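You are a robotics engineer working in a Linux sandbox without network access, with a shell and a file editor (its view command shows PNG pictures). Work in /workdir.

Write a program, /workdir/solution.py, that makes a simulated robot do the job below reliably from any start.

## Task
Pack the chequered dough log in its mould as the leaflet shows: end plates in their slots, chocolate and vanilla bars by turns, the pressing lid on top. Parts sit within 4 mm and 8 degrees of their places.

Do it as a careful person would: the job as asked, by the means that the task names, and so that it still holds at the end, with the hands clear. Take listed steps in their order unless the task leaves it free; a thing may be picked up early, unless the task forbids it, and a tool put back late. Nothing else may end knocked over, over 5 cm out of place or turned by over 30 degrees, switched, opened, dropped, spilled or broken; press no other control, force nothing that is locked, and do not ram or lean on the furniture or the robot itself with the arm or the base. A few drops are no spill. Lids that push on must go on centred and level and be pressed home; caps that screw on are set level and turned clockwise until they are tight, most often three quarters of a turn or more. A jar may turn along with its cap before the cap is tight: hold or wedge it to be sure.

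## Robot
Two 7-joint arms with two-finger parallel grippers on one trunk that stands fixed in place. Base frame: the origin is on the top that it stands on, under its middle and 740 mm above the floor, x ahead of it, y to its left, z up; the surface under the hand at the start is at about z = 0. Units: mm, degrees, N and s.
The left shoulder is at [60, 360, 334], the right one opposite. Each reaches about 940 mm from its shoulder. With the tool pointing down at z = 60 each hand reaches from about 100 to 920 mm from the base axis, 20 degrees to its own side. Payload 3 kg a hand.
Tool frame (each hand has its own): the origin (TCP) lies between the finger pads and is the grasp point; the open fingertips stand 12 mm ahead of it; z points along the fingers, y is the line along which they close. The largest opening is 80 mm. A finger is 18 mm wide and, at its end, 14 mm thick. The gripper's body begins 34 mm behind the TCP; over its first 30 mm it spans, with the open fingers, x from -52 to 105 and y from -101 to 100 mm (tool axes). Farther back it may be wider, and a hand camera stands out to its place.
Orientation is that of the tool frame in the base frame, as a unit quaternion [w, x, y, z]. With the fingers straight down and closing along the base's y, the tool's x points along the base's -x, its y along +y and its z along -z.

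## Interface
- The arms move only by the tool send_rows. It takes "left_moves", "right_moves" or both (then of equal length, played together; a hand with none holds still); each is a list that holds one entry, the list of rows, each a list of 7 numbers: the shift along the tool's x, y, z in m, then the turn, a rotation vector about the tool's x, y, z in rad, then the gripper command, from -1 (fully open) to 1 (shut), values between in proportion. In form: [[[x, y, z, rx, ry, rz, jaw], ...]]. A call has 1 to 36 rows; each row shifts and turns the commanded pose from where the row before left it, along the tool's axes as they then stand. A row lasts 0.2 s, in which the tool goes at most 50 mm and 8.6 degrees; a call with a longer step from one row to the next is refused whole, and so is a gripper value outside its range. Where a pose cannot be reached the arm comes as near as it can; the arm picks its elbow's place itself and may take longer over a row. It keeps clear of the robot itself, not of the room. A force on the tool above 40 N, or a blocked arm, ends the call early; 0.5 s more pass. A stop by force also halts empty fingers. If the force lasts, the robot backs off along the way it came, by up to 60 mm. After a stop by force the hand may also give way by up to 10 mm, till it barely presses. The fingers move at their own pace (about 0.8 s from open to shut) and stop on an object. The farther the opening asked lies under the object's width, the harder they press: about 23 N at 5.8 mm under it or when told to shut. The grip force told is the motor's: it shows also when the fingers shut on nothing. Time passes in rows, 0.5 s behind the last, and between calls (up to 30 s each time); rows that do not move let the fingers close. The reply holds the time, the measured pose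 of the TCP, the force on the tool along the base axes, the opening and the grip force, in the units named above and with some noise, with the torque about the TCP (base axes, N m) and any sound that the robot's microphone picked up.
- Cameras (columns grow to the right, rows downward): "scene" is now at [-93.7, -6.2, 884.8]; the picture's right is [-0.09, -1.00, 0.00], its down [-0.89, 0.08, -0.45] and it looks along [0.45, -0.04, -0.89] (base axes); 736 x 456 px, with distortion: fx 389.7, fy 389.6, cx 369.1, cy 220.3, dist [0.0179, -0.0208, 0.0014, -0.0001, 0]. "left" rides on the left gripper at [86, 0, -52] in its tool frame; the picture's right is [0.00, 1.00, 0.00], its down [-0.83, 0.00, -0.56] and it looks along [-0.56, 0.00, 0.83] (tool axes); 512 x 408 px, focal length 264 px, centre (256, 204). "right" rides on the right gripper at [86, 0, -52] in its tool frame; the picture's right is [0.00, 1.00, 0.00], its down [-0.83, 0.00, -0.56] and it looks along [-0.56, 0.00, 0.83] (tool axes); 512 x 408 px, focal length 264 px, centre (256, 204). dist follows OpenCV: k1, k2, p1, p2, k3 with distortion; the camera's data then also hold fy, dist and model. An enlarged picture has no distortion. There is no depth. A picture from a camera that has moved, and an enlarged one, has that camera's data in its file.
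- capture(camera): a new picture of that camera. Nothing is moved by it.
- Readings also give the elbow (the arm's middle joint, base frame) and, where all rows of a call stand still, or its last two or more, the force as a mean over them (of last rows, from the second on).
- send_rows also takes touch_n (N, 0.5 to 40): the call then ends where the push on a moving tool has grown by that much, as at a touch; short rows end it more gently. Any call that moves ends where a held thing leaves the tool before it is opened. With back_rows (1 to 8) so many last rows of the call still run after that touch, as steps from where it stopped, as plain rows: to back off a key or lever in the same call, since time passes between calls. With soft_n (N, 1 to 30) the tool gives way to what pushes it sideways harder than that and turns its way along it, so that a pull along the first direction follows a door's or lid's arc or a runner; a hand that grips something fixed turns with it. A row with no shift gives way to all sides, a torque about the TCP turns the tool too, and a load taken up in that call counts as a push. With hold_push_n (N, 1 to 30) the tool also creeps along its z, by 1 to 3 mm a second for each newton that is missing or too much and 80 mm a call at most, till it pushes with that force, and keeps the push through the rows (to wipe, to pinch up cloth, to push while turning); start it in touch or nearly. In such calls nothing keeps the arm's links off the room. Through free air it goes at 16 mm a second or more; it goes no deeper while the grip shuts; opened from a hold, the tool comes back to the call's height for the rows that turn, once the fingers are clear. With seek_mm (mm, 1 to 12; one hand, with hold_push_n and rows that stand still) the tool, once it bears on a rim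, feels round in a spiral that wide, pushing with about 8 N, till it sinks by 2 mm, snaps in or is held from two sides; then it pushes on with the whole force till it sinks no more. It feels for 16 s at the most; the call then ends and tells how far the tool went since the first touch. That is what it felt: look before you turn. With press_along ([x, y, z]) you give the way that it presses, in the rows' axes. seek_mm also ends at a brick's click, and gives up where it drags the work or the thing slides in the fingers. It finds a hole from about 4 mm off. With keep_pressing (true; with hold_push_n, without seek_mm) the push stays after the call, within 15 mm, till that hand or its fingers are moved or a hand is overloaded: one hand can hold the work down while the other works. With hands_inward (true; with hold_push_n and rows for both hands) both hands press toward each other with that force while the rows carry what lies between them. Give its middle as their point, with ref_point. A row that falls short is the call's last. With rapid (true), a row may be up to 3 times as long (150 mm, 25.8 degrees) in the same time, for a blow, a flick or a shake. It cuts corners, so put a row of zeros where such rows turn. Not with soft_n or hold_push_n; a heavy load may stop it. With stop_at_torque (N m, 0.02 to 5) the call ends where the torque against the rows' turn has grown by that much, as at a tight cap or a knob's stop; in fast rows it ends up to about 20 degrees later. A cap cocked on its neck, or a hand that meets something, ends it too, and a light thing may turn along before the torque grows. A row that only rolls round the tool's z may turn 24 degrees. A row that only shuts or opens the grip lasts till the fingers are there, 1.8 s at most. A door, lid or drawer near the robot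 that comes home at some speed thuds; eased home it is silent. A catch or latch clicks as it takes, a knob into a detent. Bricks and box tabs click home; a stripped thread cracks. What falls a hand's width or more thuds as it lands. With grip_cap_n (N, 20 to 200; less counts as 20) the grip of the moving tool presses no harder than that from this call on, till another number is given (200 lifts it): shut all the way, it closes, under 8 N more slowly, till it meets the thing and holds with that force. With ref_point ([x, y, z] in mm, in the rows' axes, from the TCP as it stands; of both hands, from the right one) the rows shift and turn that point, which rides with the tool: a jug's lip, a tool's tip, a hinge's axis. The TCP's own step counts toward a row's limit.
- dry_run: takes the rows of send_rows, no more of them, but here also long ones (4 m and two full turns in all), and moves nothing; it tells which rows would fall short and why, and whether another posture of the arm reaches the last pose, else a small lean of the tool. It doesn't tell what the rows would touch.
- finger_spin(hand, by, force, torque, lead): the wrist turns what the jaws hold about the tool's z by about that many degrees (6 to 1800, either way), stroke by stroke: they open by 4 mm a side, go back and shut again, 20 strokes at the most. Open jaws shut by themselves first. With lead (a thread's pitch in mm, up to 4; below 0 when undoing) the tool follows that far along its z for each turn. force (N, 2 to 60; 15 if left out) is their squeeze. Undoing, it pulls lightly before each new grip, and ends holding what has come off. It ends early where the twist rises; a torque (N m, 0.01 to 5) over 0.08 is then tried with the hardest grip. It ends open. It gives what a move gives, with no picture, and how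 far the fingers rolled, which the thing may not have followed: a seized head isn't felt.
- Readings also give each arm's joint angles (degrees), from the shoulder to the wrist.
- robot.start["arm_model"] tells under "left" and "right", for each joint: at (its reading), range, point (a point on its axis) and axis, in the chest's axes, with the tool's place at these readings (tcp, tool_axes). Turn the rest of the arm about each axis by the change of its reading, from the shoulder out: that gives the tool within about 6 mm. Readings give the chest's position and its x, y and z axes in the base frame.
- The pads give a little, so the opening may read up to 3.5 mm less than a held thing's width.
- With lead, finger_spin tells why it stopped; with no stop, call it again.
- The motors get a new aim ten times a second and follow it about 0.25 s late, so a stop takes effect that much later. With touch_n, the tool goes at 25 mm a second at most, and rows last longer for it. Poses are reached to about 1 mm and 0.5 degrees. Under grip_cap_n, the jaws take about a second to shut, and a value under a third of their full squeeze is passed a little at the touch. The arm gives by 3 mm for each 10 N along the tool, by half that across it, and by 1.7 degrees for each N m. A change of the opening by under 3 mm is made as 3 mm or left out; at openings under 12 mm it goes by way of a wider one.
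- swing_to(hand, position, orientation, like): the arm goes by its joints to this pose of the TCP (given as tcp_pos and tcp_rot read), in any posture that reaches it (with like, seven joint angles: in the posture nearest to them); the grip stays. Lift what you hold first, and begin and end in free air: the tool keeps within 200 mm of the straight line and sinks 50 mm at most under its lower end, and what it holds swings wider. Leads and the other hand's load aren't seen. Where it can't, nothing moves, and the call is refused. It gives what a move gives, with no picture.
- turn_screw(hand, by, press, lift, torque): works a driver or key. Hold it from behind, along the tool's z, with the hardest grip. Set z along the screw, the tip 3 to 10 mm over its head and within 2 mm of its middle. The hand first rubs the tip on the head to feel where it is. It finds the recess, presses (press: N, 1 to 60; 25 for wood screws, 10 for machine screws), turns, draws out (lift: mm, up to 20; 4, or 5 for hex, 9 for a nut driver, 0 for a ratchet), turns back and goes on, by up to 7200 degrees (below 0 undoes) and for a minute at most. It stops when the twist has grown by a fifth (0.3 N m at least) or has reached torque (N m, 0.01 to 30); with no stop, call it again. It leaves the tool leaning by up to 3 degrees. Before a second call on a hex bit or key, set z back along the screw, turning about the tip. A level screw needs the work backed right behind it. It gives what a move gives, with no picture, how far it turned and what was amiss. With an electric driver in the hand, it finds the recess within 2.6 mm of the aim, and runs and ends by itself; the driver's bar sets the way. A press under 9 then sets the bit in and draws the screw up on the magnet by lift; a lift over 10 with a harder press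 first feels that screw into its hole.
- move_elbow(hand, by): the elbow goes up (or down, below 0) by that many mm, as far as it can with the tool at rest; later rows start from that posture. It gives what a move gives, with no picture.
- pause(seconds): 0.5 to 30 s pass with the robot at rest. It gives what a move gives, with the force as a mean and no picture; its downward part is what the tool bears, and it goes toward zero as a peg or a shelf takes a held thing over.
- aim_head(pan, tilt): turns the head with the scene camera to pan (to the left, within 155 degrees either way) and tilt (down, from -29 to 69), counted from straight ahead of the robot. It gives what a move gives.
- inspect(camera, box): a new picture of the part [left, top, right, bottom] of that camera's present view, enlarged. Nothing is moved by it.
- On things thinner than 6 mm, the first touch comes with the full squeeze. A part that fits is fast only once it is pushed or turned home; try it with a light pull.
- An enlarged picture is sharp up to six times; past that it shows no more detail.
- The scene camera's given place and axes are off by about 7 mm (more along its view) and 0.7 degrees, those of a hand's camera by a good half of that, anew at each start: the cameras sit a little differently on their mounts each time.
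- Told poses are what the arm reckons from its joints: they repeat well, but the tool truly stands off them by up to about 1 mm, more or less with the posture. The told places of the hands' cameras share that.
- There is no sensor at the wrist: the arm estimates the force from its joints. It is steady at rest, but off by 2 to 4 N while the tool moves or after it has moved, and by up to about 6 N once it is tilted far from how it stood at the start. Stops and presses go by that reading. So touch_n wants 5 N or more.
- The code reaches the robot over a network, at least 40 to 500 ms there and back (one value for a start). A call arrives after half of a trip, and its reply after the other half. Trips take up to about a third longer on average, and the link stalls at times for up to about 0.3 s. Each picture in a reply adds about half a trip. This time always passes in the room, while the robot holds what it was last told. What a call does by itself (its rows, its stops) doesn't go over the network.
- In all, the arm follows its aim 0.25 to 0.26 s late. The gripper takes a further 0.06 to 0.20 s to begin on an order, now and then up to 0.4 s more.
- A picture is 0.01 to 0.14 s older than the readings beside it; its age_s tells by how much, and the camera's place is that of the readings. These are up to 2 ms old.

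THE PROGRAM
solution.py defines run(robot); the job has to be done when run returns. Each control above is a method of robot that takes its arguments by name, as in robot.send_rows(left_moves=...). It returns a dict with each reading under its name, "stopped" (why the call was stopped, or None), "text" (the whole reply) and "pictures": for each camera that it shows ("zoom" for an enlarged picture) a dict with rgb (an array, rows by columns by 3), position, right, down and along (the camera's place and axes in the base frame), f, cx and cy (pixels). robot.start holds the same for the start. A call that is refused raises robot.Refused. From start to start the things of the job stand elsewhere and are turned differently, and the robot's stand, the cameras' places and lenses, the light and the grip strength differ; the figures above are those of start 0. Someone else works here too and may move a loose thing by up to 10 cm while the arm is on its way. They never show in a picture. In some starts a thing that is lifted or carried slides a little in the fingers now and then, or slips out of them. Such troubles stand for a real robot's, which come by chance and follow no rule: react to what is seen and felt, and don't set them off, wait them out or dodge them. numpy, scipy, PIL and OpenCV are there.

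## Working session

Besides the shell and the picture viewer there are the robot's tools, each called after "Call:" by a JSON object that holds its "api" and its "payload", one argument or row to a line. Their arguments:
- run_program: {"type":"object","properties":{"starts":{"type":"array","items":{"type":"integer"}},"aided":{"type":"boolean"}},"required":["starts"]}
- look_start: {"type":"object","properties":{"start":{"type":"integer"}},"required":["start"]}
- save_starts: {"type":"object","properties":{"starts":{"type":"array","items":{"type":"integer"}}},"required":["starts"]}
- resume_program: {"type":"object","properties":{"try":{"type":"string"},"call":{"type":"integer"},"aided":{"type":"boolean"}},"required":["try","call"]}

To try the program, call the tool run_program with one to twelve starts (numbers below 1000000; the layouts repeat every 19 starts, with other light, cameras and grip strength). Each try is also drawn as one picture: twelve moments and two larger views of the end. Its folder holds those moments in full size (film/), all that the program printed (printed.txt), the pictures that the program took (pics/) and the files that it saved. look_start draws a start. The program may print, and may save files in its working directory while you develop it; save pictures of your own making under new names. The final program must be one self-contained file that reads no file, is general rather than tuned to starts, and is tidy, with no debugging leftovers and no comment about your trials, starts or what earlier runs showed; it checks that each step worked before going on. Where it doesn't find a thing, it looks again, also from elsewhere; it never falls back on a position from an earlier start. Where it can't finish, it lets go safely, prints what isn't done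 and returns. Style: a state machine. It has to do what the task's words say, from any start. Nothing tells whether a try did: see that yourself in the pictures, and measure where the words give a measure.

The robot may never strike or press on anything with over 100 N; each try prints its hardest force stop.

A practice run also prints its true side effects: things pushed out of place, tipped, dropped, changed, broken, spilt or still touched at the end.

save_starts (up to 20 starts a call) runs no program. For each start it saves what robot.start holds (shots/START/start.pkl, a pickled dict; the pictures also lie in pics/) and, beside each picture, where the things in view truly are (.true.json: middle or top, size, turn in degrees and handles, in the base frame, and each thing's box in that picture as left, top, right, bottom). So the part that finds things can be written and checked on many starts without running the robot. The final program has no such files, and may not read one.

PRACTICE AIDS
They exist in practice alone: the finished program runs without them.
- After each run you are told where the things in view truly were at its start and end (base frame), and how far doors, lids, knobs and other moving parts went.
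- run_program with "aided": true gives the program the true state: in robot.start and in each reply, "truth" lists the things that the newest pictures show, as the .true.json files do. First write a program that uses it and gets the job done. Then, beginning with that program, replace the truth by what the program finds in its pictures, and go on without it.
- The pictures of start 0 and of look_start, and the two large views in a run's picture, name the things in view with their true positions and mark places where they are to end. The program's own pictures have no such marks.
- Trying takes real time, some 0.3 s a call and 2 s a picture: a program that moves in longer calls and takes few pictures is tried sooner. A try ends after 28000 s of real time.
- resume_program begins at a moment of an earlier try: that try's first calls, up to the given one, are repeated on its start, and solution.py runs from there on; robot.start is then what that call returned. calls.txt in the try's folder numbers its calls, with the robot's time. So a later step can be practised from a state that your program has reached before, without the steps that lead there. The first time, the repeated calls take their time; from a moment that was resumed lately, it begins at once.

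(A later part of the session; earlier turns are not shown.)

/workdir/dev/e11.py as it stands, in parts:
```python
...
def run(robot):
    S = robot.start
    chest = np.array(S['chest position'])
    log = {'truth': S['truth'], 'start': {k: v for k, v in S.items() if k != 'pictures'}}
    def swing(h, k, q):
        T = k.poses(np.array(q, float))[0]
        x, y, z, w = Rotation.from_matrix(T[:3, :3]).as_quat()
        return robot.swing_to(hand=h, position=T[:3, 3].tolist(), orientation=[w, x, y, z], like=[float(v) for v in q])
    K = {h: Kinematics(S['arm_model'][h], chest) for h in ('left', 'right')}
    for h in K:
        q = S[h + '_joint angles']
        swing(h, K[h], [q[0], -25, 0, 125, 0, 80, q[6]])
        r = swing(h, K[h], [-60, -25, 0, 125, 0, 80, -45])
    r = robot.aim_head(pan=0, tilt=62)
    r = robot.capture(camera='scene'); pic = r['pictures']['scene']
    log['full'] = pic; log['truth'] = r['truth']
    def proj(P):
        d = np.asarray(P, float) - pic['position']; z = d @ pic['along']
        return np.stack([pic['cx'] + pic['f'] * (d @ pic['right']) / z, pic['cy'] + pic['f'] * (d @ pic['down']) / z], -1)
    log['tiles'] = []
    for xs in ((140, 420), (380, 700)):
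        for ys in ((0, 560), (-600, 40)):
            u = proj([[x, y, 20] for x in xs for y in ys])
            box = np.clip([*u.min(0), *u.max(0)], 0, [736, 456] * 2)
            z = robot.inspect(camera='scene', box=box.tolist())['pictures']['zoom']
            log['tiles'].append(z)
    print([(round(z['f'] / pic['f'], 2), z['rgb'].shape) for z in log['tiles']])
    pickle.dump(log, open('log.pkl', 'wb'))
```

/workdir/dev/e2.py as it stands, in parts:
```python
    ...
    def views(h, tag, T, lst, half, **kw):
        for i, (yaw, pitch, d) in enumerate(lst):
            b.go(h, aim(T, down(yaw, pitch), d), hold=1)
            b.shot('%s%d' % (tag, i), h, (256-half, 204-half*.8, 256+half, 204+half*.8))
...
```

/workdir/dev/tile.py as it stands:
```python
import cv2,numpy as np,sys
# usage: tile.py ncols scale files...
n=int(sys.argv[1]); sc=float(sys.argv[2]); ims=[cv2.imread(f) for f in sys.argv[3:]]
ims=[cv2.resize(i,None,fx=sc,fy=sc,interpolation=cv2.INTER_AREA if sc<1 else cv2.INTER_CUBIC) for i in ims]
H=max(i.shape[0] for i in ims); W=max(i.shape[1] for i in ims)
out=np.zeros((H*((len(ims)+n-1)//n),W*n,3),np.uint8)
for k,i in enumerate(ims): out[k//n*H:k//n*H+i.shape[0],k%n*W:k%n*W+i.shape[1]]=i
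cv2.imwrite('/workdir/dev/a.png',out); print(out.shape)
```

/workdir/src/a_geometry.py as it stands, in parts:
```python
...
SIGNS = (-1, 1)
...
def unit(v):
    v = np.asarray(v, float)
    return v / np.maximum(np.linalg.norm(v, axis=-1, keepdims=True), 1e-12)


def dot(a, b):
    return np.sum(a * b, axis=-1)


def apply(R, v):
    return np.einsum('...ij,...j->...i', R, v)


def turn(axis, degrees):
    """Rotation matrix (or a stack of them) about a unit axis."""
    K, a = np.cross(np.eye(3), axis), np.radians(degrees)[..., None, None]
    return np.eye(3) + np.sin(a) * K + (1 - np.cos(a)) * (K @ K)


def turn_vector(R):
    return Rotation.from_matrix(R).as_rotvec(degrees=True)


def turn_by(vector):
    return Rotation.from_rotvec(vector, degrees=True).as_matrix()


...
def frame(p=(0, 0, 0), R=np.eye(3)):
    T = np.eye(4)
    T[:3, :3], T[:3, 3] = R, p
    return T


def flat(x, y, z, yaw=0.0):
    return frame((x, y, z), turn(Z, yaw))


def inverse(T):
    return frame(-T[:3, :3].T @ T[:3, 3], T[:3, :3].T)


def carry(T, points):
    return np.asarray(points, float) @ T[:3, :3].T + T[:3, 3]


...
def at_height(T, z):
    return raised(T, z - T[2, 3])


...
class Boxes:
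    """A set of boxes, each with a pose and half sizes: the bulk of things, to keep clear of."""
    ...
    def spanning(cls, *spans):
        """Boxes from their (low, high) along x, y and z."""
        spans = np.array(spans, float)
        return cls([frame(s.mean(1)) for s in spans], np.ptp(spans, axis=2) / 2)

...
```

Call:
{"api": "run_program", "payload": {
  "starts": [38,39,41],
  "aided": true
}}

```text
start 38: the program ran to its end; ended at 12 s after 10 calls; force stops 0; side effects: none; picture: runs/016_start38/film.png
truly, at the start (base frame, mm): chocolate dough bar middle [261.0, 254.0, 19.0], turned -74.0 degrees; vanilla dough bar middle [292.0, -94.0, 19.0], turned -18.0 degrees; chocolate dough bar middle [319.0, 328.0, 19.0], turned -94.0 degrees; vanilla dough bar middle [274.0, -172.0, 19.0], turned -4.0 degrees; chocolate dough bar middle [372.0, 232.0, 19.0], turned -180.0 degrees; vanilla dough bar middle [271.0, -226.0, 19.0], turned -4.0 degrees; chocolate dough bar middle [419.0, 321.0, 19.0], turned -94.0 degrees; vanilla dough bar middle [259.0, -312.0, 19.0], turned 88.0 degrees; chocolate dough bar middle [488.0, 198.0, 18.0], turned 99.0 degrees; end plate middle [379.0, -261.0, 51.0], turned -94.0 degrees; end plate middle [439.0, -264.0, 51.0], turned -94.0 degrees; pressing lid middle [418.0, -175.0, 28.0], turned 167.0 degrees; leaflet middle [656.0, 74.0, 133.0], turned -91.0 degrees; mould parts board middle [343.0, -203.0, 12.0], turned -94.0 degrees; dough bar board middle [369.0, 325.0, 5.0], turned -94.0 degrees; log mould middle [370.0, 50.0, 43.0], turned -90.0 degrees
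truly, at the end (base frame, mm): chocolate dough bar middle [261.0, 254.0, 19.0], turned -74.0 degrees; vanilla dough bar middle [292.0, -94.0, 19.0], turned -18.0 degrees; chocolate dough bar middle [319.0, 328.0, 19.0], turned -94.0 degrees; vanilla dough bar middle [274.0, -172.0, 19.0], turned -4.0 degrees; chocolate dough bar middle [372.0, 232.0, 19.0], turned -180.0 degrees; vanilla dough bar middle [271.0, -226.0, 19.0], turned -4.0 degrees; chocolate dough bar middle [419.0, 321.0, 19.0], turned -94.0 degrees; vanilla dough bar middle [259.0, -312.0, 19.0], turned 88.0 degrees; chocolate dough bar middle [488.0, 198.0, 18.0], turned 99.0 degrees; end plate middle [379.0, -261.0, 51.0], turned -94.0 degrees; end plate middle [439.0, -264.0, 51.0], turned -94.0 degrees; pressing lid middle [418.0, -175.0, 28.0], turned 167.0 degrees; vanilla dough log middle [255.0, -596.0, 42.0], turned -90.0 degrees
[(3.45, (454, 736, 3)), (3.01, (454, 736, 3)), (3.89, (454, 736, 3)), (3.4, (454, 736, 3))]

start 39: the program ran to its end; ended at 12 s after 10 calls; force stops 0; side effects: none; picture: runs/016_start39/film.png
truly, at the start (base frame, mm): chocolate dough bar middle [220.0, 239.0, 18.0], turned 108.0 degrees; vanilla dough bar middle [261.0, -195.0, 18.0], turned -73.0 degrees; chocolate dough bar middle [303.0, 222.0, 19.0], turned -95.0 degrees; vanilla dough bar middle [305.0, -285.0, 19.0], turned -3.0 degrees; chocolate dough bar middle [365.0, 269.0, 19.0], turned -102.0 degrees; vanilla dough bar middle [303.0, -339.0, 19.0], turned -3.0 degrees; chocolate dough bar middle [403.0, 212.0, 19.0], turned -95.0 degrees; vanilla dough bar middle [322.0, -422.0, 19.0], turned -177.0 degrees; chocolate dough bar middle [471.0, 280.0, 19.0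], turned 79.0 degrees; end plate middle [411.0, -373.0, 51.0], turned -93.0 degrees; end plate middle [471.0, -376.0, 51.0], turned -93.0 degrees; pressing lid middle [445.0, -264.0, 28.0], turned -3.0 degrees; leaflet middle [642.0, 11.0, 133.0], turned -86.0 degrees; mould parts board middle [374.0, -316.0, 12.0], turned -93.0 degrees; dough bar board middle [353.0, 217.0, 5.0], turned -95.0 degrees; log mould middle [370.0, -50.0, 43.0], turned -90.0 degrees
truly, at the end (base frame, mm): chocolate dough bar middle [220.0, 239.0, 18.0], turned 108.0 degrees; vanilla dough bar middle [261.0, -195.0, 18.0], turned -73.0 degrees; chocolate dough bar middle [303.0, 222.0, 19.0], turned -95.0 degrees; vanilla dough bar middle [305.0, -285.0, 19.0], turned -3.0 degrees; chocolate dough bar middle [365.0, 269.0, 19.0], turned -102.0 degrees; vanilla dough bar middle [303.0, -339.0, 19.0], turned -3.0 degrees; chocolate dough bar middle [403.0, 212.0, 19.0], turned -95.0 degrees; vanilla dough bar middle [322.0, -422.0, 19.0], turned -177.0 degrees; chocolate dough bar middle [471.0, 280.0, 19.0], turned 79.0 degrees; end plate middle [411.0, -373.0, 51.0], turned -93.0 degrees; end plate middle [471.0, -376.0, 51.0], turned -93.0 degrees; pressing lid middle [445.0, -264.0, 28.0], turned -3.0 degrees; vanilla dough log middle [255.0, -696.0, 42.0], turned -90.0 degrees; chocolate dough log middle [255.0, -626.0, 42.0], turned -90.0 degrees
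[(2.93, (454, 736, 3)), (2.56, (454, 736, 3)), (3.31, (454, 736, 3)), (2.89, (454, 736, 3))]

start 41: the program ran to its end; ended at 11 s after 10 calls; force stops 0; side effects: none; picture: runs/016_start41/film.png
truly, at the start (base frame, mm): chocolate dough bar middle [204.0, 248.0, 9.0], turned -106.0 degrees; vanilla dough bar middle [255.0, -296.0, 18.0], turned 82.0 degrees; chocolate dough bar middle [297.0, 142.0, 19.0], turned -97.0 degrees; vanilla dough bar middle [306.0, -386.0, 19.0], turned 1.0 degrees; chocolate dough bar middle [346.0, 136.0, 19.0], turned -97.0 degrees; vanilla dough bar middle [307.0, -439.0, 19.0], turned 1.0 degrees; chocolate dough bar middle [396.0, 130.0, 19.0], turned -97.0 degrees; vanilla dough bar middle [308.0, -492.0, 19.0], turned 1.0 degrees; chocolate dough bar middle [402.0, 23.0, 19.0], turned -28.0 degrees; end plate middle [418.0, -465.0, 51.0], turned -89.0 degrees; end plate middle [478.0, -463.0, 51.0], turned -89.0 degrees; pressing lid middle [443.0, -354.0, 28.0], turned 1.0 degrees; mould parts board middle [376.0, -411.0, 12.0], turned -89.0 degrees; barrel cap middle [360.0, -710.0, 13.0], turned -90.0 degrees; leaflet middle [635.0, -212.0, 133.0], turned -92.0 degrees; log mould middle [370.0, -150.0, 43.0], turned -90.0 degrees
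truly, at the end (base frame, mm): chocolate dough bar middle [204.0, 248.0, 9.0], turned -106.0 degrees; vanilla dough bar middle [255.0, -296.0, 18.0], turned 82.0 degrees; chocolate dough bar middle [297.0, 142.0, 19.0], turned -97.0 degrees; vanilla dough bar middle [306.0, -386.0, 19.0], turned 1.0 degrees; chocolate dough bar middle [346.0, 136.0, 19.0], turned -97.0 degrees; vanilla dough bar middle [307.0, -439.0, 19.0], turned 1.0 degrees; chocolate dough bar middle [396.0, 130.0, 19.0], turned -97.0 degrees; vanilla dough bar middle [308.0, -492.0, 19.0], turned 1.0 degrees; chocolate dough bar middle [402.0, 23.0, 19.0], turned -28.0 degrees; end plate middle [418.0, -465.0, 51.0], turned -89.0 degrees; end plate middle [478.0, -463.0, 51.0], turned -89.0 degrees; pressing lid middle [443.0, -354.0, 28.0], turned 1.0 degrees; chocolate dough log middle [255.0, -726.0, 42.0], turned -90.0 degrees; vanilla dough log middle [255.0, -796.0, 42.0], turned -90.0 degrees
[(3.56, (454, 736, 3)), (3.11, (454, 736, 3)), (4.01, (454, 736, 3)), (3.51, (454, 736, 3))]
```

```bash
cd /workdir; python3 - <<'EOF'
import pickle,cv2,numpy as np
L=pickle.load(open('runs/016_start41/log.pkl','rb'))
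t=[z['rgb'][:,:,::-1] for z in L['tiles']]
f=L['full']['rgb'][:454,:,::-1]
cv2.imwrite('dev/a.png',np.vstack([np.hstack([t[2],t[3]]),np.hstack([t[0],t[1]]),np.hstack([f,f*0])]))
print({k:v for k,v in L['tiles'][0].items() if k!='rgb'}); print({k:v for k,v in L['full'].items() if k!='rgb'})
EOF
```

```text
{'position': array([-9.180e+01,  1.000e-01,  8.871e+02]), 'right': array([ 0.0012, -1.    ,  0.    ]), 'down': array([-0.8825, -0.0011, -0.4704]), 'along': array([ 4.704e-01,  6.000e-04, -8.825e-01]), 'f': 1153.8, 'cx': 735.3, 'cy': 118.9, 'age_s': 0.129}
{'position': array([-9.180e+01,  1.000e-01,  8.871e+02]), 'right': array([ 0.0012, -1.    ,  0.    ]), 'down': array([-0.8825, -0.0011, -0.4704]), 'along': array([ 4.704e-01,  6.000e-04, -8.825e-01]), 'f': 324.3, 'cx': 369.1, 'cy': 220.3, 'fy': 324.2, 'dist': array([ 0.0179, -0.0208,  0.0014, -0.0001,  0.    ]), 'model': 'radial', 'age_s': 0.106}
```

View /workdir/dev/a.png

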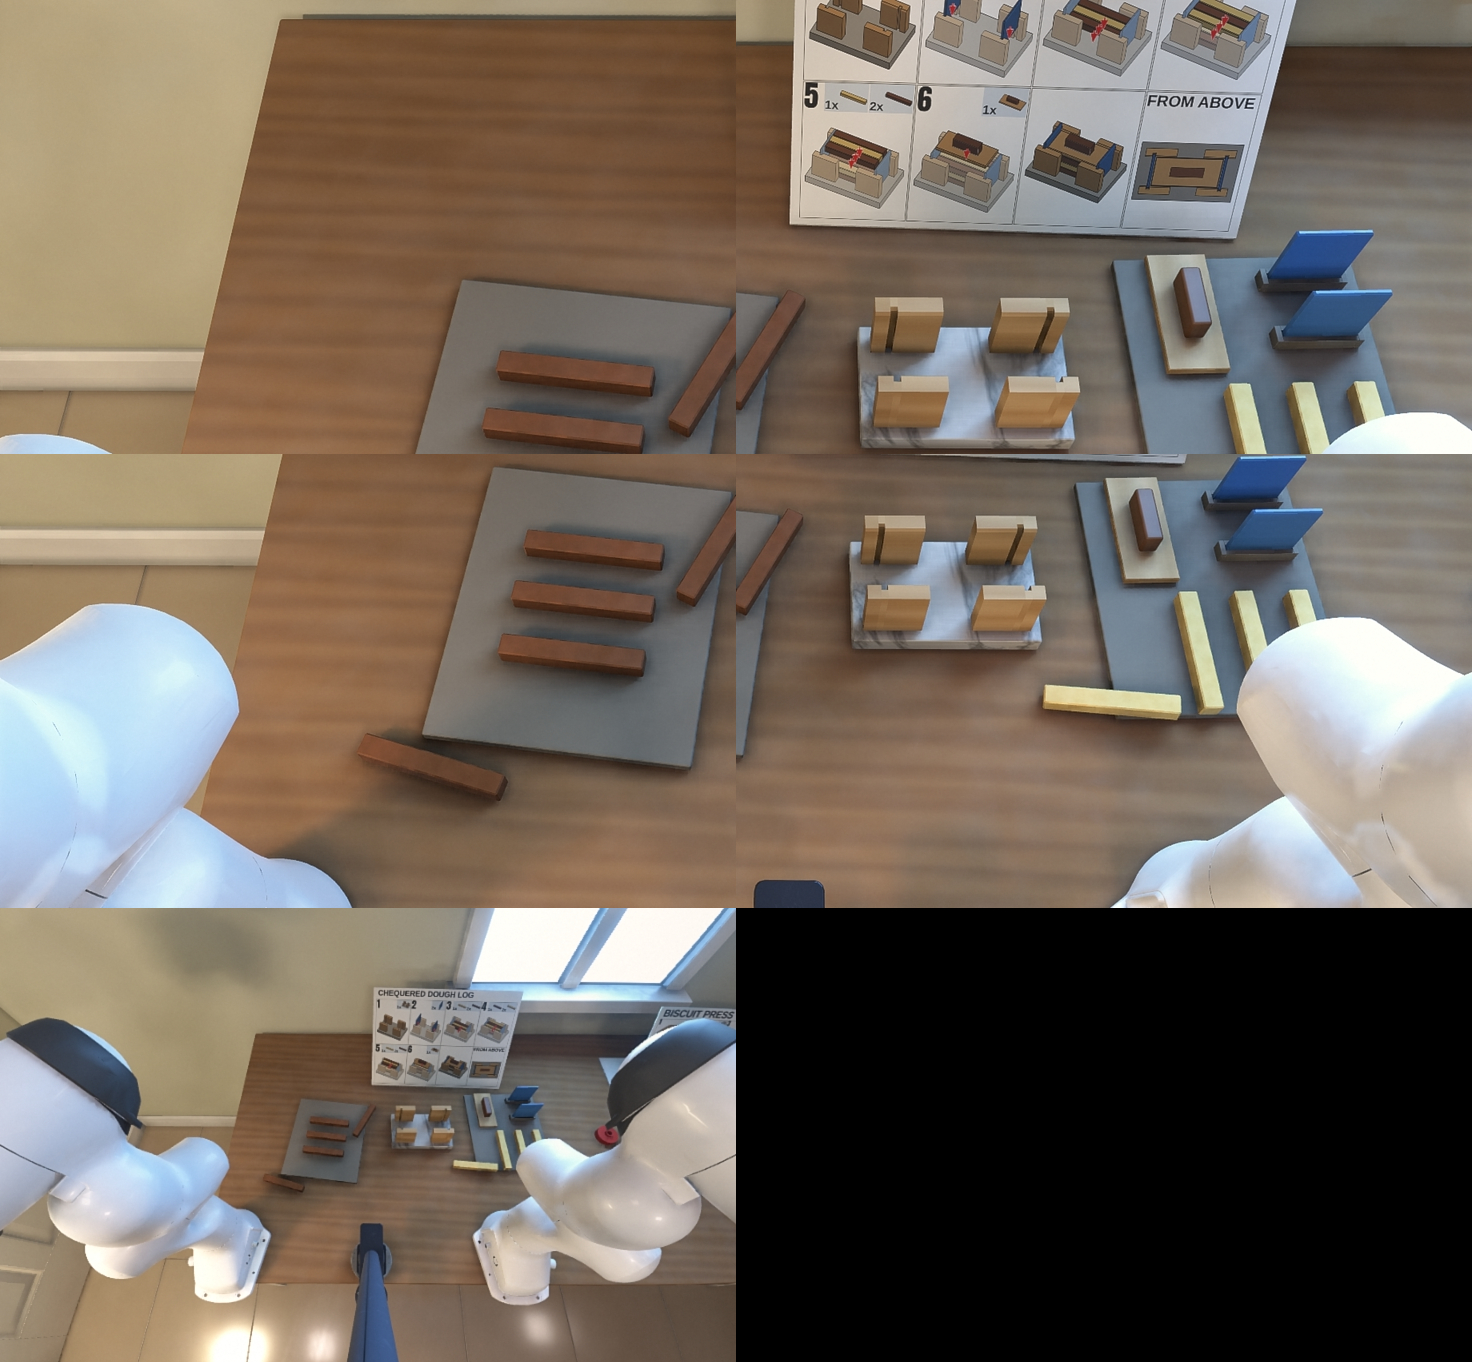

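```bash
cd /workdir; python3 - <<'EOF'
import pickle,cv2,numpy as np
L=pickle.load(open('runs/016_start41/log.pkl','rb'))
F=1100
def warp(z):
    s=F/z['f']; M=np.array([[s,0,900-s*z['cx']+.5*s-.5],[0,s,500-s*z['cy']+.5*s-.5]])
    return cv2.warpAffine(z['rgb'].astype('f4'),M,(1800,1000),borderValue=(np.nan,)*3)
W=[warp(z) for z in L['tiles']]
for a,b in((0,1),(0,2),(1,3),(2,3)): print(np.nanmean(W[a]/W[b],axis=(0,1)))
L5={l['name']:l for l in pickle.load(open('runs/005_start0/log.pkl','rb'))}
ims=[cv2.imread(f'runs/005_start0/{n}.png') for n in ('li0','li1','li2','li3','pl0','pl2','va0','ch0')]
cv2.imwrite('dev/a.png',np.vstack([np.hstack(ims[:4]),np.hstack(ims[4:])]))
EOF
ls runs/006_start0 runs/008_start5 | tr '\n' ' '
```

```text
[1.0005357 1.0003442 1.0001249]
[1.0000256 1.0001156 1.0011879]
[1.0002339 1.0007449 1.0016357]
[1.0020281  1.0011662  0.99956894]
runs/006_start0: b0.png b1.png b2.png b3.png b4.png b5.png calls.txt film film.png log.pkl p0.png p1.png p2.png p3.png p4.png pics printed.txt solution.py  runs/008_start5: calls.txt d0.png d1.png d2.png d3.png d4.png d5.png film film.png h0.png h1.png h2.png h3.png h4.png h5.png log.pkl m0.png m1.png m2.png m3.png m4.png m5.png pics printed.txt r0.png r1.png r2.png r3.png r4.png r5.png s0.png solution.py 
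```

View /workdir/dev/a.png

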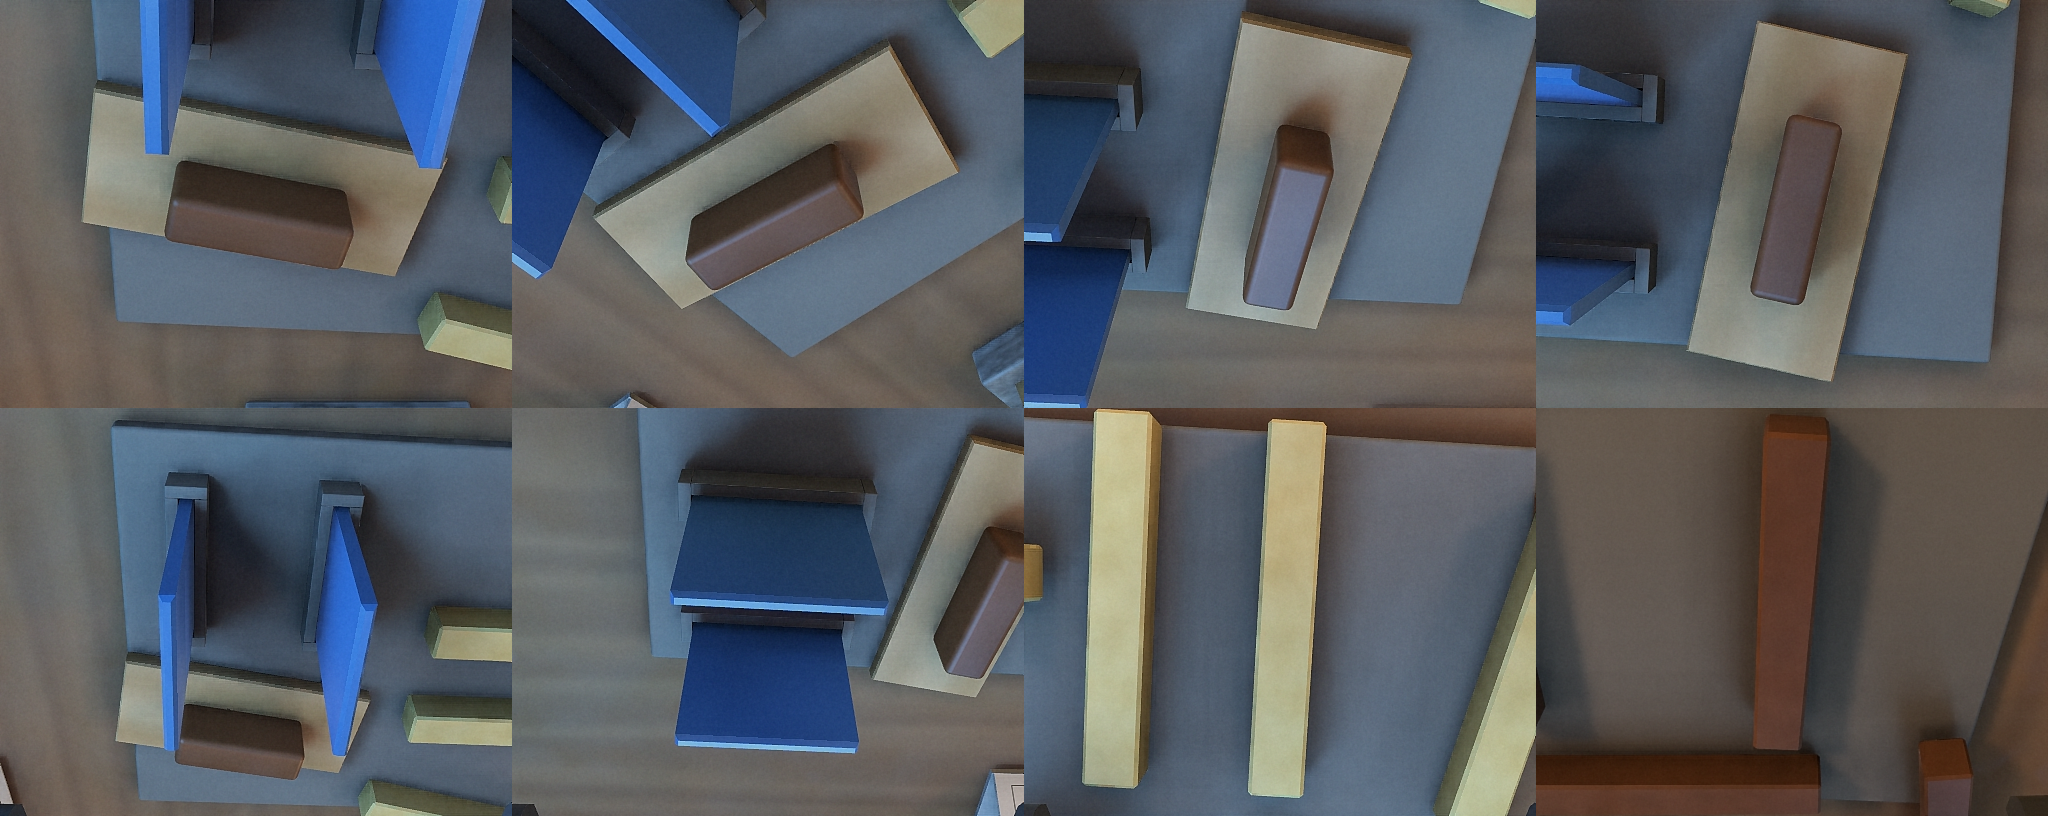

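```bash
cd /workdir; python3 dev/tile.py 4 1 runs/006_start0/p0.png runs/006_start0/p1.png runs/006_start0/p2.png runs/006_start0/p4.png runs/008_start5/h1.png runs/008_start5/m1.png runs/008_start5/r2.png runs/008_start5/r5.png runs/005_start0/pl1.png runs/005_start0/pl3.png runs/005_start0/pl4.png runs/005_start0/mr2.png
```

```text
(1224, 2048, 3)
```

View /workdir/dev/a.png

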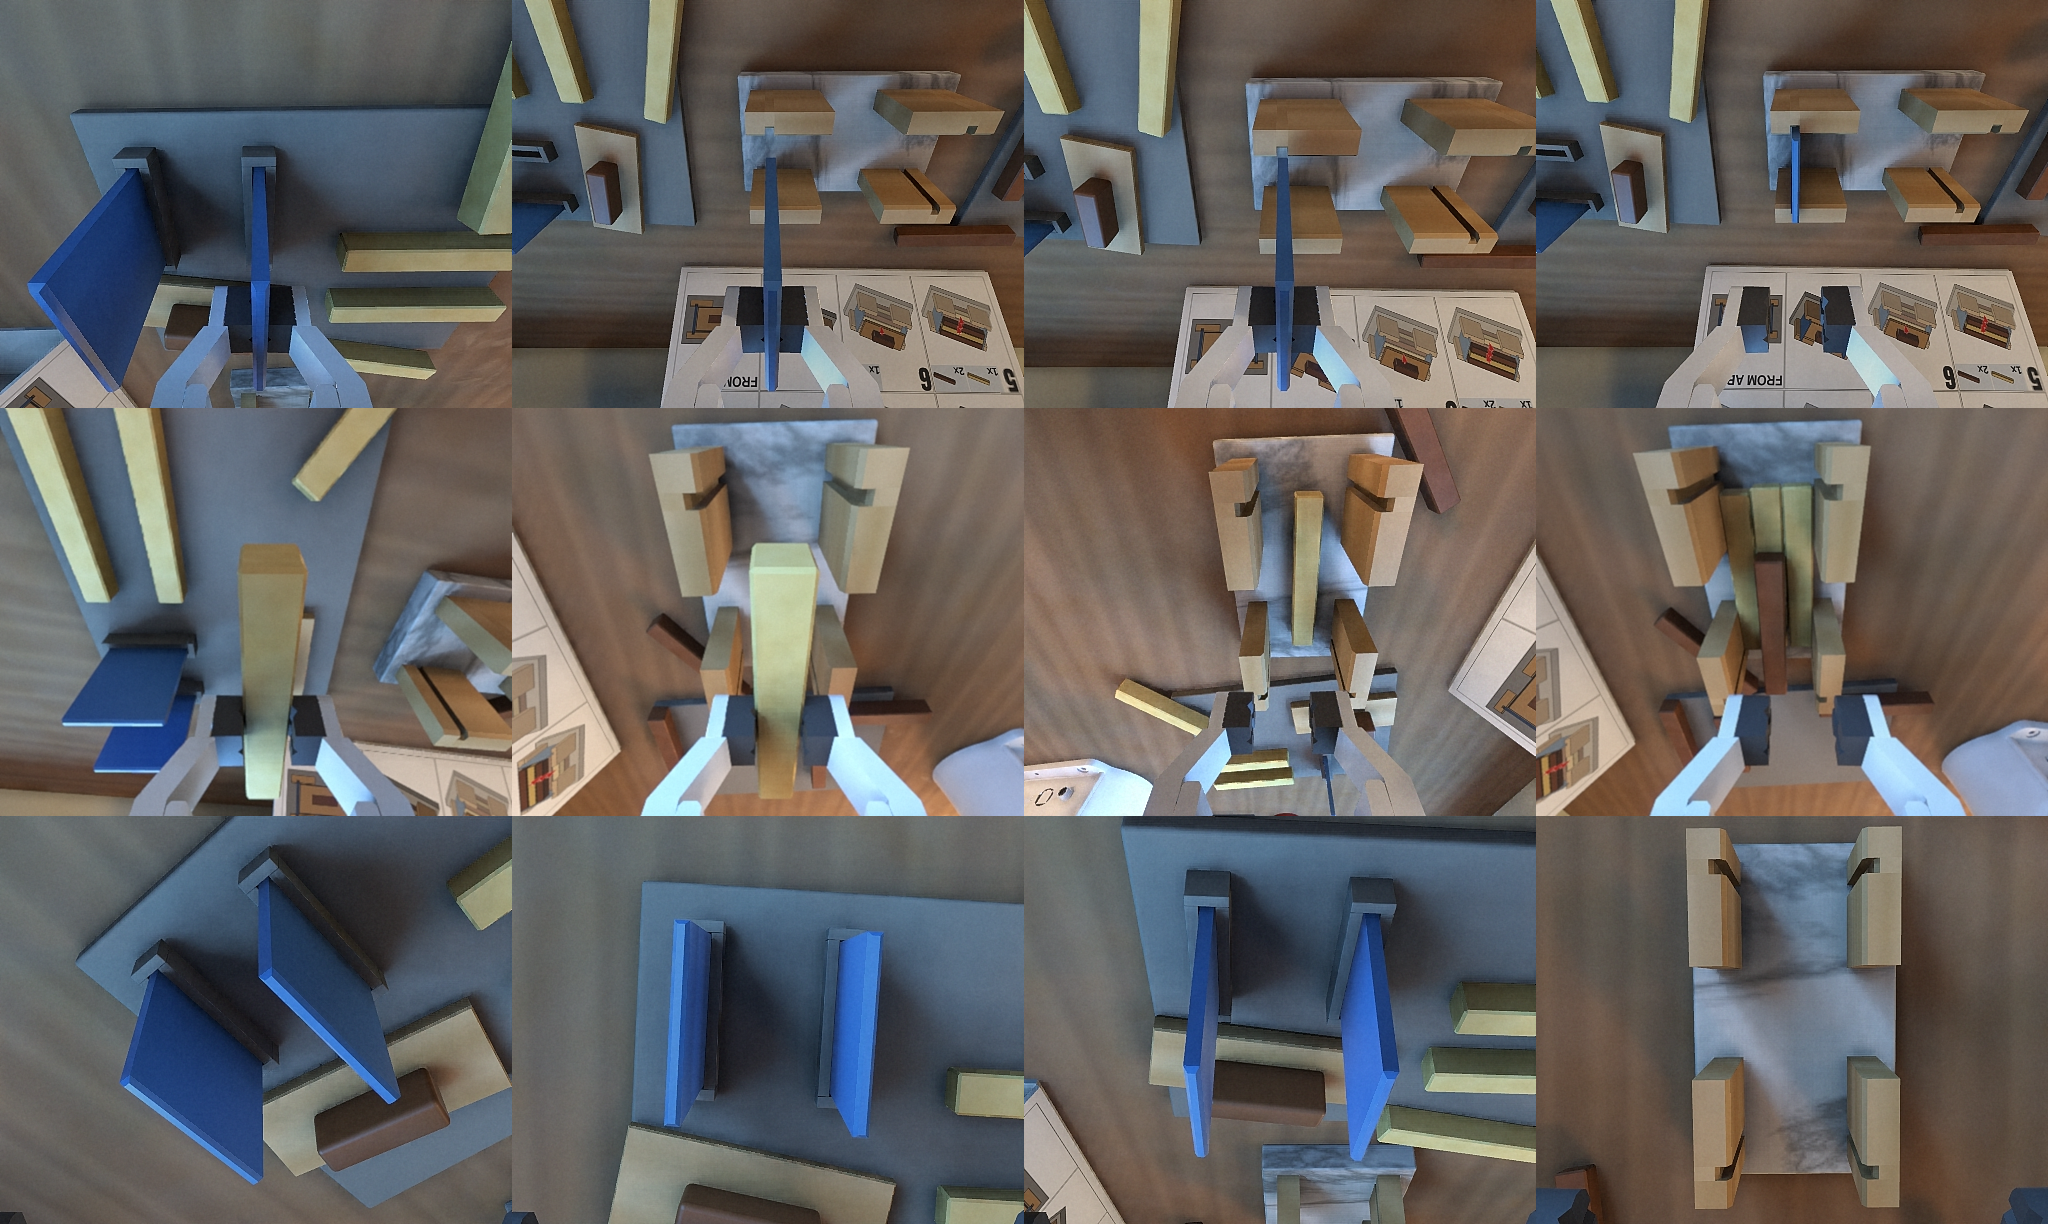

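```bash
cd /workdir; cat > src/b_shapes.py <<'EOF'


# ---------------------------------------------------------------- the things of the job

def block(*spans, bevel=0.0):
    """Corners of a box from its (low, high) along x, y and z, with all edges bevelled."""
    spans = np.array(spans, float)
    half = np.ptp(spans, axis=1) / 2 - bevel * (1 - np.eye(3))
    return np.concatenate([spans.mean(1) + half * s for s in itertools.product(SIGNS, repeat=3)])


def faces_of(corners):
    """The planes (outward normal, offset) that bound a convex solid."""
    return np.unique(ConvexHull(corners).equations.round(7) + 0.0, axis=0)


class Edges:
    """Evenly spread points on the edges of convex solids, each with the two faces that meet there."""

    def __init__(self, solids, spacing):
        rows = []
        for corners in solids:
            faces = faces_of(corners)
            on = np.abs(corners @ faces[:, :3].T + faces[:, 3]) < 1e-3
            for i, j in itertools.combinations(range(len(faces)), 2):
                ends, along = corners[on[:, i] & on[:, j]], unit(np.cross(faces[i, :3], faces[j, :3]))
                length = np.ptp(ends @ along) if len(ends) else 0
                n = int(length / spacing + 0.6)
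                rows += [(ends[np.argmin(ends @ along)] + along * length * (k + 0.5) / n, along, faces[i, :3], faces[j, :3])
                         for k in range(n)]
        self.point, self.along, self.first, self.second = np.array(rows).swapaxes(0, 1)

    def facing(self, eye):
        """How far an eye (or each of a stack) stands before the first and the second face."""
        return [eye @ n.T - dot(n, self.point) for n in (self.first, self.second)]


class Shape:
    """A kind of thing.

    solids: its convex pieces; bulk: boxes round them; outline: a plain solid, or several, to search by;
    tint: the mix of log red, green and blue in which it stands out; creases: whether inner edges show well.
    """

    def __init__(self, name, solids, bulk, outline=None, tint=None, creases=False, spacing=3.0):
        self.name, self.bulk, self.tint, self.creases = name, Boxes.spanning(*bulk), tint, creases
        self.faces = [faces_of(s) for s in solids]
        self.corners = np.concatenate([block(*span) for span in bulk])
        self.edges = Edges(solids, spacing)
        self.outline = Edges(outline or [block(*bulk[0])], 5 * spacing)


class Thing:
    """A shape at a pose."""

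    def __init__(self, shape, pose):
        self.shape, self.pose = shape, pose

    @property
    def bulk(self):
        return self.shape.bulk.at(self.pose)

    @property
    def corners(self):
        return carry(self.pose, self.shape.corners)

    def hides(self, points, eye, skin):
        """Which of the points this thing, grown by skin, hides from an eye."""
        local, origin = carry(inverse(self.pose), points), carry(inverse(self.pose), eye)
        hidden = np.zeros(len(points), bool)
        for faces in self.shape.faces:
            start = local @ faces[:, :3].T + faces[:, 3] - skin
            rate = (origin - local) @ faces[:, :3].T
            meet = -start / np.where(np.abs(rate) < 1e-9, 1e-9, rate)
            hidden |= np.where(rate < 0, meet, 0).max(1).clip(0) < np.where(rate < 0, 1, meet).min(1).clip(None, 1)
        return hidden


BAR_LENGTH, BAR_SIDE = 120.0, 18.0
FLOOR, RIM = 20.0, 86.0                      # the mould's floor and the tops of its posts
WALL, SLOT, GAP = 28.0, 64.5, 24.0           # from its middle to the walls, the slots and the posts' inner ends
PLATE_HEIGHT, LID_HEIGHT = 82.0, 36.0
BOARD = 10.0                                 # the thickness of the boards that the parts are laid out on


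def bar_shape(name, tint):
    span = (-BAR_LENGTH / 2, BAR_LENGTH / 2), *[(-BAR_SIDE / 2, BAR_SIDE / 2)] * 2
    return Shape(name, [block(*span, bevel=1.5)], [span], tint=tint)


def plate_shape():
    h = PLATE_HEIGHT / 2
    span = (-32.5, 32.5), (-2.5, 2.5), (-h, h)
    solid = np.concatenate([block(*span[:2], (2.5 - h, h - 2.5)), block((-31.3, 31.3), (-1.3, 1.3), span[2])])
    return Shape('end plate', [solid], [span], tint=(-0.5, 0, 0.5))


def lid_shape():
    h = LID_HEIGHT / 2
    slab, handle = ((-60, 60), (-27, 27), (-h, 8 - h)), ((-30, 30), (-9, 9), (8 - h, h))
    return Shape('pressing lid', [block(*slab), block(*handle, bevel=1.75)], [slab, handle],
                 outline=[block(*slab[:2], (7 - h, 8 - h))], tint=(-0.3, 1.2, -0.5), creases=True)


def mould_shape():
    base = (-90, 90), (-55, 55), (0, FLOOR)
    solids, bulk = [block(*base)], [base]
    for a, b in itertools.product(SIGNS, repeat=2):
        for ends, face in (((GAP, SLOT - 3), WALL), ((SLOT - 3, SLOT + 3), WALL + 5), ((SLOT + 3, 80), WALL)):
            section = (face, FLOOR + 0.2), (face, RIM - 3), (face + 2, RIM), (44, RIM), (44, FLOOR + 0.2)
            solids.append(np.array([(a * x, b * y, z) for x in ends for y, z in section], float))
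        bulk.append((sorted((a * GAP, a * 80)), sorted((b * WALL, b * 44)), (FLOOR, RIM)))
    return Shape('mould', solids, bulk, outline=[block(*span) for span in bulk], creases=True, spacing=4.0)


def leaflet_shape():
    """A leaning sheet, with the middle of its lower edge as origin and its back to y."""
    lean = turn(X, -25.0)
    span = (-210, 210), (0, 3), (0, 292)
    shape = Shape('leaflet', [block(*span) @ lean.T], [span], outline=[block(*span) @ lean.T], tint=(-0.2, 0.2, 0.5), spacing=8.0)
    shape.bulk, shape.corners = shape.bulk.at(frame(R=lean)) + Boxes.spanning(((-210, 210), (110, 200), (0, 240))), shape.corners @ lean.T
    return shape


CHOCOLATE, VANILLA = bar_shape('chocolate bar', (1.2, -1.2, 0)), bar_shape('vanilla bar', (-0.8, 1.8, -0.8))
PLATE, LID, MOULD, LEAFLET = plate_shape(), lid_shape(), mould_shape(), leaflet_shape()
EOF
cat > src/c_vision.py <<'EOF'


# ---------------------------------------------------------------- seeing

class Camera:
    """One of the robot's cameras, with the correction that takes its told pose to its true one."""

    def __init__(self, robot, name):
        self.robot, self.name, self.fix = robot, name, np.eye(4)
        picture = robot.start['pictures'][name]
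        self.size = np.array(picture['rgb'].shape[1::-1])
        self.f, self.centre = picture['f'], np.array([picture['cx'], picture['cy']])

    @staticmethod
    def pose_in(picture):
        axes = np.stack([picture['right'], picture['down'], picture['along']], 1)
        return frame(picture['position'], Rotation.from_matrix(axes).as_matrix())

    def look(self, pose, points, tiles=1):
        """An enlarged view of the points from where the camera stands, pieced from tiles x tiles pictures."""
        local = carry(inverse(pose), points)
        pixels = self.centre + self.f * local[:, :2] / np.maximum(local[:, 2:], 1)
        low, high = np.clip([pixels.min(0), pixels.max(0)], 0, self.size)
        span = self.size * np.clip(((high - low) / self.size).max(), 0.2, 1)
        low = np.clip((low + high - span) / 2, 0, self.size - span)
        tile = span / tiles * (1.04 if tiles > 1 else 1)
        corners = [low + (span - tile) * k / max(tiles - 1, 1) for k in np.ndindex(tiles, tiles)]
        return View(self, [self.robot.inspect(camera=self.name, box=[*map(float, c), *map(float, c + tile)])['pictures']['zoom']
                           for c in corners])


class View:
    """Enlarged pictures from one standpoint, joined into one."""

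    def __init__(self, camera, pictures):
        self.camera, self.told, self.f = camera, Camera.pose_in(pictures[0]), pictures[0]['f']
        scales = [self.f / p['f'] for p in pictures]
        firsts = np.array([[-p['cx'] * s, -p['cy'] * s] for p, s in zip(pictures, scales)])
        lasts = firsts + [np.array(p['rgb'].shape[1::-1]) * s for p, s in zip(pictures, scales)]
        self.centre, self.size = -firsts.min(0), (lasts.max(0) - firsts.min(0)).round().astype(int)
        self.rgb = np.zeros((*self.size[::-1], 3), np.float32)
        for p, s, first in zip(pictures, scales, firsts):
            place = np.hstack([np.eye(2) * s, (first + self.centre + (s - 1) / 2)[:, None]])
            cv2.warpAffine(p['rgb'].astype(np.float32), place, tuple(self.size.tolist()), self.rgb, borderMode=cv2.BORDER_TRANSPARENT)
        self.rgb = cv2.GaussianBlur(self.rgb, (0, 0), 0.7) + 8

    @property
    def pose(self):
        return self.told @ self.camera.fix

    def pixels(self, local):
        """Where points given in the camera's frame lie in the picture, and whether they are in it."""
        at = self.centre - 0.5 + self.f * local[..., :2] / np.maximum(local[..., 2:], 1)
        return at, ((at > 2) & (at < self.size - 3)).all(-1) & (local[..., 2] > 1)

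    def likeness(self, shape, poses, margin):
        """For each pose, how well the picture stands out inside the shape's outline: 1 at best."""
        poses = inverse(self.pose) @ poses
        blur = margin / 2.5 * self.f / np.median(poses[:, 2, 3].clip(50))
        image = cv2.GaussianBlur(np.log(self.rgb), (0, 0), blur)
        image = image if shape.tint is None else (image @ np.float32(shape.tint))[..., None]
        e, inward, scores = shape.outline, min(margin, shape.bulk.halves.min() + 1), []
        for part in np.array_split(poses, len(poses) // 4000 + 1):
            R, t = part[:, :3, :3], part[:, :3, 3]
            a, b = e.facing(-apply(R.swapaxes(1, 2), t))
            i, j = np.nonzero(a * b < 0)
            point = apply(R[i], e.point[j]) + t[i]
            out = apply(R[i], unit(e.first[j] * np.abs(b[i, j, None]) + e.second[j] * np.abs(a[i, j, None])))
            at, seen = self.pixels(np.stack([point - inward * out, point + margin * out]))
            at = np.rint(at * seen[..., None]).astype(int)
            step = np.subtract(*image[at[..., 1], at[..., 0]])
            step = np.linalg.norm(step, axis=1) / 3 if shape.tint is None else step[:, 0]
            count = np.maximum(np.bincount(i, seen.all(0), len(part)), 0.7 * np.bincount(i, minlength=len(part)) + 1e-6)
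            scores.append(np.bincount(i, np.tanh(step / 0.12) * seen.all(0), len(part)) / count)
        return np.concatenate(scores)

    def match(self, thing, others, reach):
        """Seeks the thing's visible edges within reach of where its pose puts them.

        Gives the edge points, the direction across each, how far off the edge shows, its contrast and a pixel's size there.
        """
        e, T, eye = thing.shape.edges, thing.pose, self.pose[:3, 3]
        a, b = e.facing(carry(inverse(T), eye))
        rim = a * b < 0
        use = rim | ((a > 0) & (b > 0) & (dot(e.first, e.second) < 0.85) & thing.shape.creases)
        points, along, outward = carry(T, e.point[use]), e.along[use] @ T[:3, :3].T, (e.first + e.second)[use] @ T[:3, :3].T
        across = np.cross(along, unit(points - eye))
        ok = self.pixels(carry(inverse(self.pose), points))[1] & (np.linalg.norm(across, axis=1) > 0.25)
        across = unit(across * np.sign(dot(across, outward) + 1e-9)[:, None])
        ok[ok] = ~thing.hides(points[ok] + 0.1 * unit(outward[ok]), eye, 0.0)
        ok[ok] = ~self.inside(thing, points[ok])
        for other in others:
            ok[ok] = ~other.hides(points[ok], eye, -0.3)
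        points, along, across = points[ok], along[ok], across[ok]
        grain = carry(inverse(self.pose), points)[:, 2] / self.f
        if not len(points):
            return points, across, grain, grain, grain
        reach = reach + 1.5 * grain[:, None]
        offsets = reach * np.linspace(-1, 1, 25)
        width = np.maximum(reach / 12, 0.8 * grain[:, None])
        spots = (points[:, None, None, None] + across[:, None, None, None] * (offsets[..., None] + width[..., None] * SIGNS)[..., None, None]
                 + along[:, None, None, None] * np.linspace(-1.2, 1.2, 4)[:, None])
        at = self.pixels(carry(inverse(self.pose), spots))[0].astype(np.float32)
        colour = cv2.remap(self.rgb, at.reshape(len(points), -1, 2), None, cv2.INTER_LINEAR, borderMode=cv2.BORDER_REPLICATE)
        colour = colour.reshape(*at.shape[:-1], 3).mean(3)
        step = (colour[:, :, 0] - colour[:, :, 1]) / colour.mean((1, 2))[:, None]
        strength = np.linalg.norm(step, axis=2)
        if not thing.shape.creases:
            strength = np.maximum(0.25 * strength + step @ thing.shape.tint, 0)
        peak = (strength[:, 1:-1] >= strength[:, :-2]) & (strength[:, 1:-1] > strength[:, 2:])
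        k = np.argmax(peak * strength[:, 1:-1] * np.exp(-1.5 * np.linspace(-1, 1, 25)[1:-1] ** 2), 1) + 1
        i = np.arange(len(points))
        before, best, after = strength[i, k - 1], strength[i, k], strength[i, k + 1]
        found = offsets[i, k] + reach[:, 0] / 24 * np.clip((before - after) / np.minimum(before - 2 * best + after, -1e-9), -1, 1)
        return points, across, found, best * peak.any(1), grain

    @staticmethod
    def inside(thing, points):
        """Which points lie where two of the thing's own solids join."""
        local = carry(inverse(thing.pose), points)
        return sum(((local @ f[:, :3].T + f[:, 3]).max(1) < 0.05).astype(int) for f in thing.shape.faces) > 1


FAINT = 0.03     # the least contrast that counts as an edge


def fit(thing, views, others, spread, reaches=(6, 4, 2.5, 1.5, 1, 0.7), camera_spread=None):
    """Moves a thing till its edges lie on those in the views; gives the share of its visible edges that then do.

    spread tells how far it may be from its first pose, along and about its own axes;
    with camera_spread the camera's correction is found as well.
    """
    first, camera = thing.pose, views[0].camera
    stiffness = np.concatenate([spread, np.full(6, 1e-4) if camera_spread is None else camera_spread]) ** -2.0
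    for reach in reaches:
        rows, found, grain = [], [], []
        for view in views:
            points, across, offset, contrast, size = view.match(thing, others, reach)
            keep = contrast > FAINT
            terms = []
            for T, sign in ((thing.pose, 1), (view.pose, -1)):
                n = across[keep] @ T[:3, :3]
                terms += [sign * n, sign * np.radians(np.cross(carry(inverse(T), points[keep]), n))]
            rows.append(np.hstack(terms))
            found.append(offset[keep])
            grain.append(size[keep])
        J, found, grain = np.vstack(rows), np.concatenate(found), np.concatenate(grain)
        so_far = np.concatenate([(*T[:3, 3], *turn_vector(T[:3, :3])) for T in (inverse(first) @ thing.pose, camera.fix)])
        change = np.zeros(12)
        for round_ in range(8):
            tolerance = np.maximum(0.12 + 0.4 * grain, reach / (2 + round_))
            weight = 1 / (1 + ((found - J @ change) / tolerance) ** 2) / (2 * tolerance) ** 2
            change = np.linalg.solve(J.T @ (J * weight[:, None]) + np.diag(stiffness), J.T @ (weight * found) - stiffness * so_far)
        thing.pose = thing.pose @ frame(change[:3], turn_by(change[3:6]))
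        if camera_spread is not None:
            camera.fix = camera.fix @ frame(change[6:9], turn_by(change[9:]))
    return support(thing, views, others)


def support(thing, views, others):
    """The share of the thing's visible edges that the views bear out."""
    good = count = 0
    for view in views:
        _, _, offset, contrast, grain = view.match(thing, others, 1.0)
        good += np.sum((contrast > FAINT) & (np.abs(offset) < 0.3 + 0.6 * grain))
        count += len(offset)
    return good / max(count, 25)
EOF
cat > dev/common.py <<'EOF'
import pickle,json,time,sys,glob,os
for f in sorted(glob.glob('/workdir/src/[a-e]_*.py')): exec(compile(open(f).read(),f,'exec'))
np.set_printoptions(precision=2,suppress=True,linewidth=200)
class Cam:
    def __init__(s): s.fix=np.eye(4)
KIND={'chocolate dough bar':CHOCOLATE,'vanilla dough bar':VANILLA,'end plate':PLATE,'pressing lid':LID,'log mould':MOULD,'leaflet':LEAFLET}
def true_things(T):
    out=[]
    for t in T:
        if t['name'] not in KIND: continue
        s=KIND[t['name']]; P=flat(*t['centre'],t['yaw'])
        if s is MOULD: P[2,3]=0
        if s is LEAFLET: P=at_height(P,0)@flat(0,-96,0)
        th=Thing(s,P); th.tilt=t.get('tilt',0); out.append(th)
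    return out
def draw(view,things,others=(),scale=1,colour=(0,255,0)):
    im=np.clip(view.rgb-8,0,255).astype('u1')[:,:,::-1].copy()
    if scale!=1: im=cv2.resize(im,None,fx=scale,fy=scale,interpolation=cv2.INTER_CUBIC)
    for t in things:
        P,N,off,c,g=view.match(t,[o for o in list(things)+list(others) if o is not t],1.0)
        at=view.pixels(carry(inverse(view.pose),P))[0]
        good=(c>FAINT)&(np.abs(off)<.3+.6*g)
        for q,k in zip((at+.5)*scale-.5,good): cv2.circle(im,(int(q[0]*16),int(q[1]*16)),16,colour if k else (0,0,255),-1,cv2.LINE_AA,shift=4)
    return im
def six(T): return np.array([*T[:3,3],*turn_vector(T[:3,:3])])
def sheet(ims,n,name='/workdir/dev/a.png'):
    H=max(i.shape[0] for i in ims); W=max(i.shape[1] for i in ims)
    out=np.zeros((H*((len(ims)+n-1)//n),W*n,3),np.uint8)
    for k,i in enumerate(ims): out[k//n*H:k//n*H+i.shape[0],k%n*W:k%n*W+i.shape[1]]=i
    cv2.imwrite(name,out)
EOF
cat > dev/v1.py <<'EOF'
exec(open('/workdir/dev/common.py').read())
L={l['name']:l for l in pickle.load(open('runs/005_start0/log.pkl','rb'))}
TT=true_things(json.load(open('shots/0/pics/000_scene.true.json'))['things'])
cams={'left':Cam(),'right':Cam()}
V={n:View(cams[l['cam']],[l['pic']]) for n,l in L.items()}
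m=[t for t in TT if t.shape is MOULD][0]
for pre in('mr','ml'):
    vs=[v for n,v in V.items() if n.startswith(pre)]
    t0=time.time(); m.pose=flat(370,50,0,-90)
    s=fit(m,vs,[],[5,5,.5,.1,.1,2],reaches=(8,6,4,2.5,1.5,1,.7,.7),camera_spread=[4,4,4,.5,.5,.5])
    print(pre,s,six(m.pose),six(vs[0].camera.fix),time.time()-t0)
    for v in vs:
        th=Thing(MOULD,m.pose); s=fit(th,[v],[],[5,5,.5,.1,.1,2]); print('   ',round(s,2),six(inverse(m.pose)@th.pose))
ims=[draw(V['ml1'],[m]),draw(V['mr2'],[m])]
for pre,sh in(('pl',PLATE),('li',LID),('va',VANILLA),('ch',CHOCOLATE)):
    vs=[v for n,v in V.items() if n.startswith(pre)]
    for t in TT:
        if t.shape is sh:
            p0=t.pose; s=fit(t,vs,[o for o in TT if o is not t],[5,5,5,5,5,5])
            if s>.3: print(pre,round(s,2),six(p0)[:3],six(inverse(p0)@t.pose))
            else: t.pose=p0
    ims+=[draw(v,[t for t in TT if t.shape is sh],TT) for v in vs[:2]+vs[4:]]
sheet(ims,4)
EOF
python3 dev/v1.py
```

```text
Traceback (most recent call last):
  File "/workdir/dev/v1.py", line 5, in <module>
    V={n:View(cams[l['cam']],[l['pic']]) for n,l in L.items()}
              ~~~~^^^^^^^^^^
KeyError: 'scene'
```

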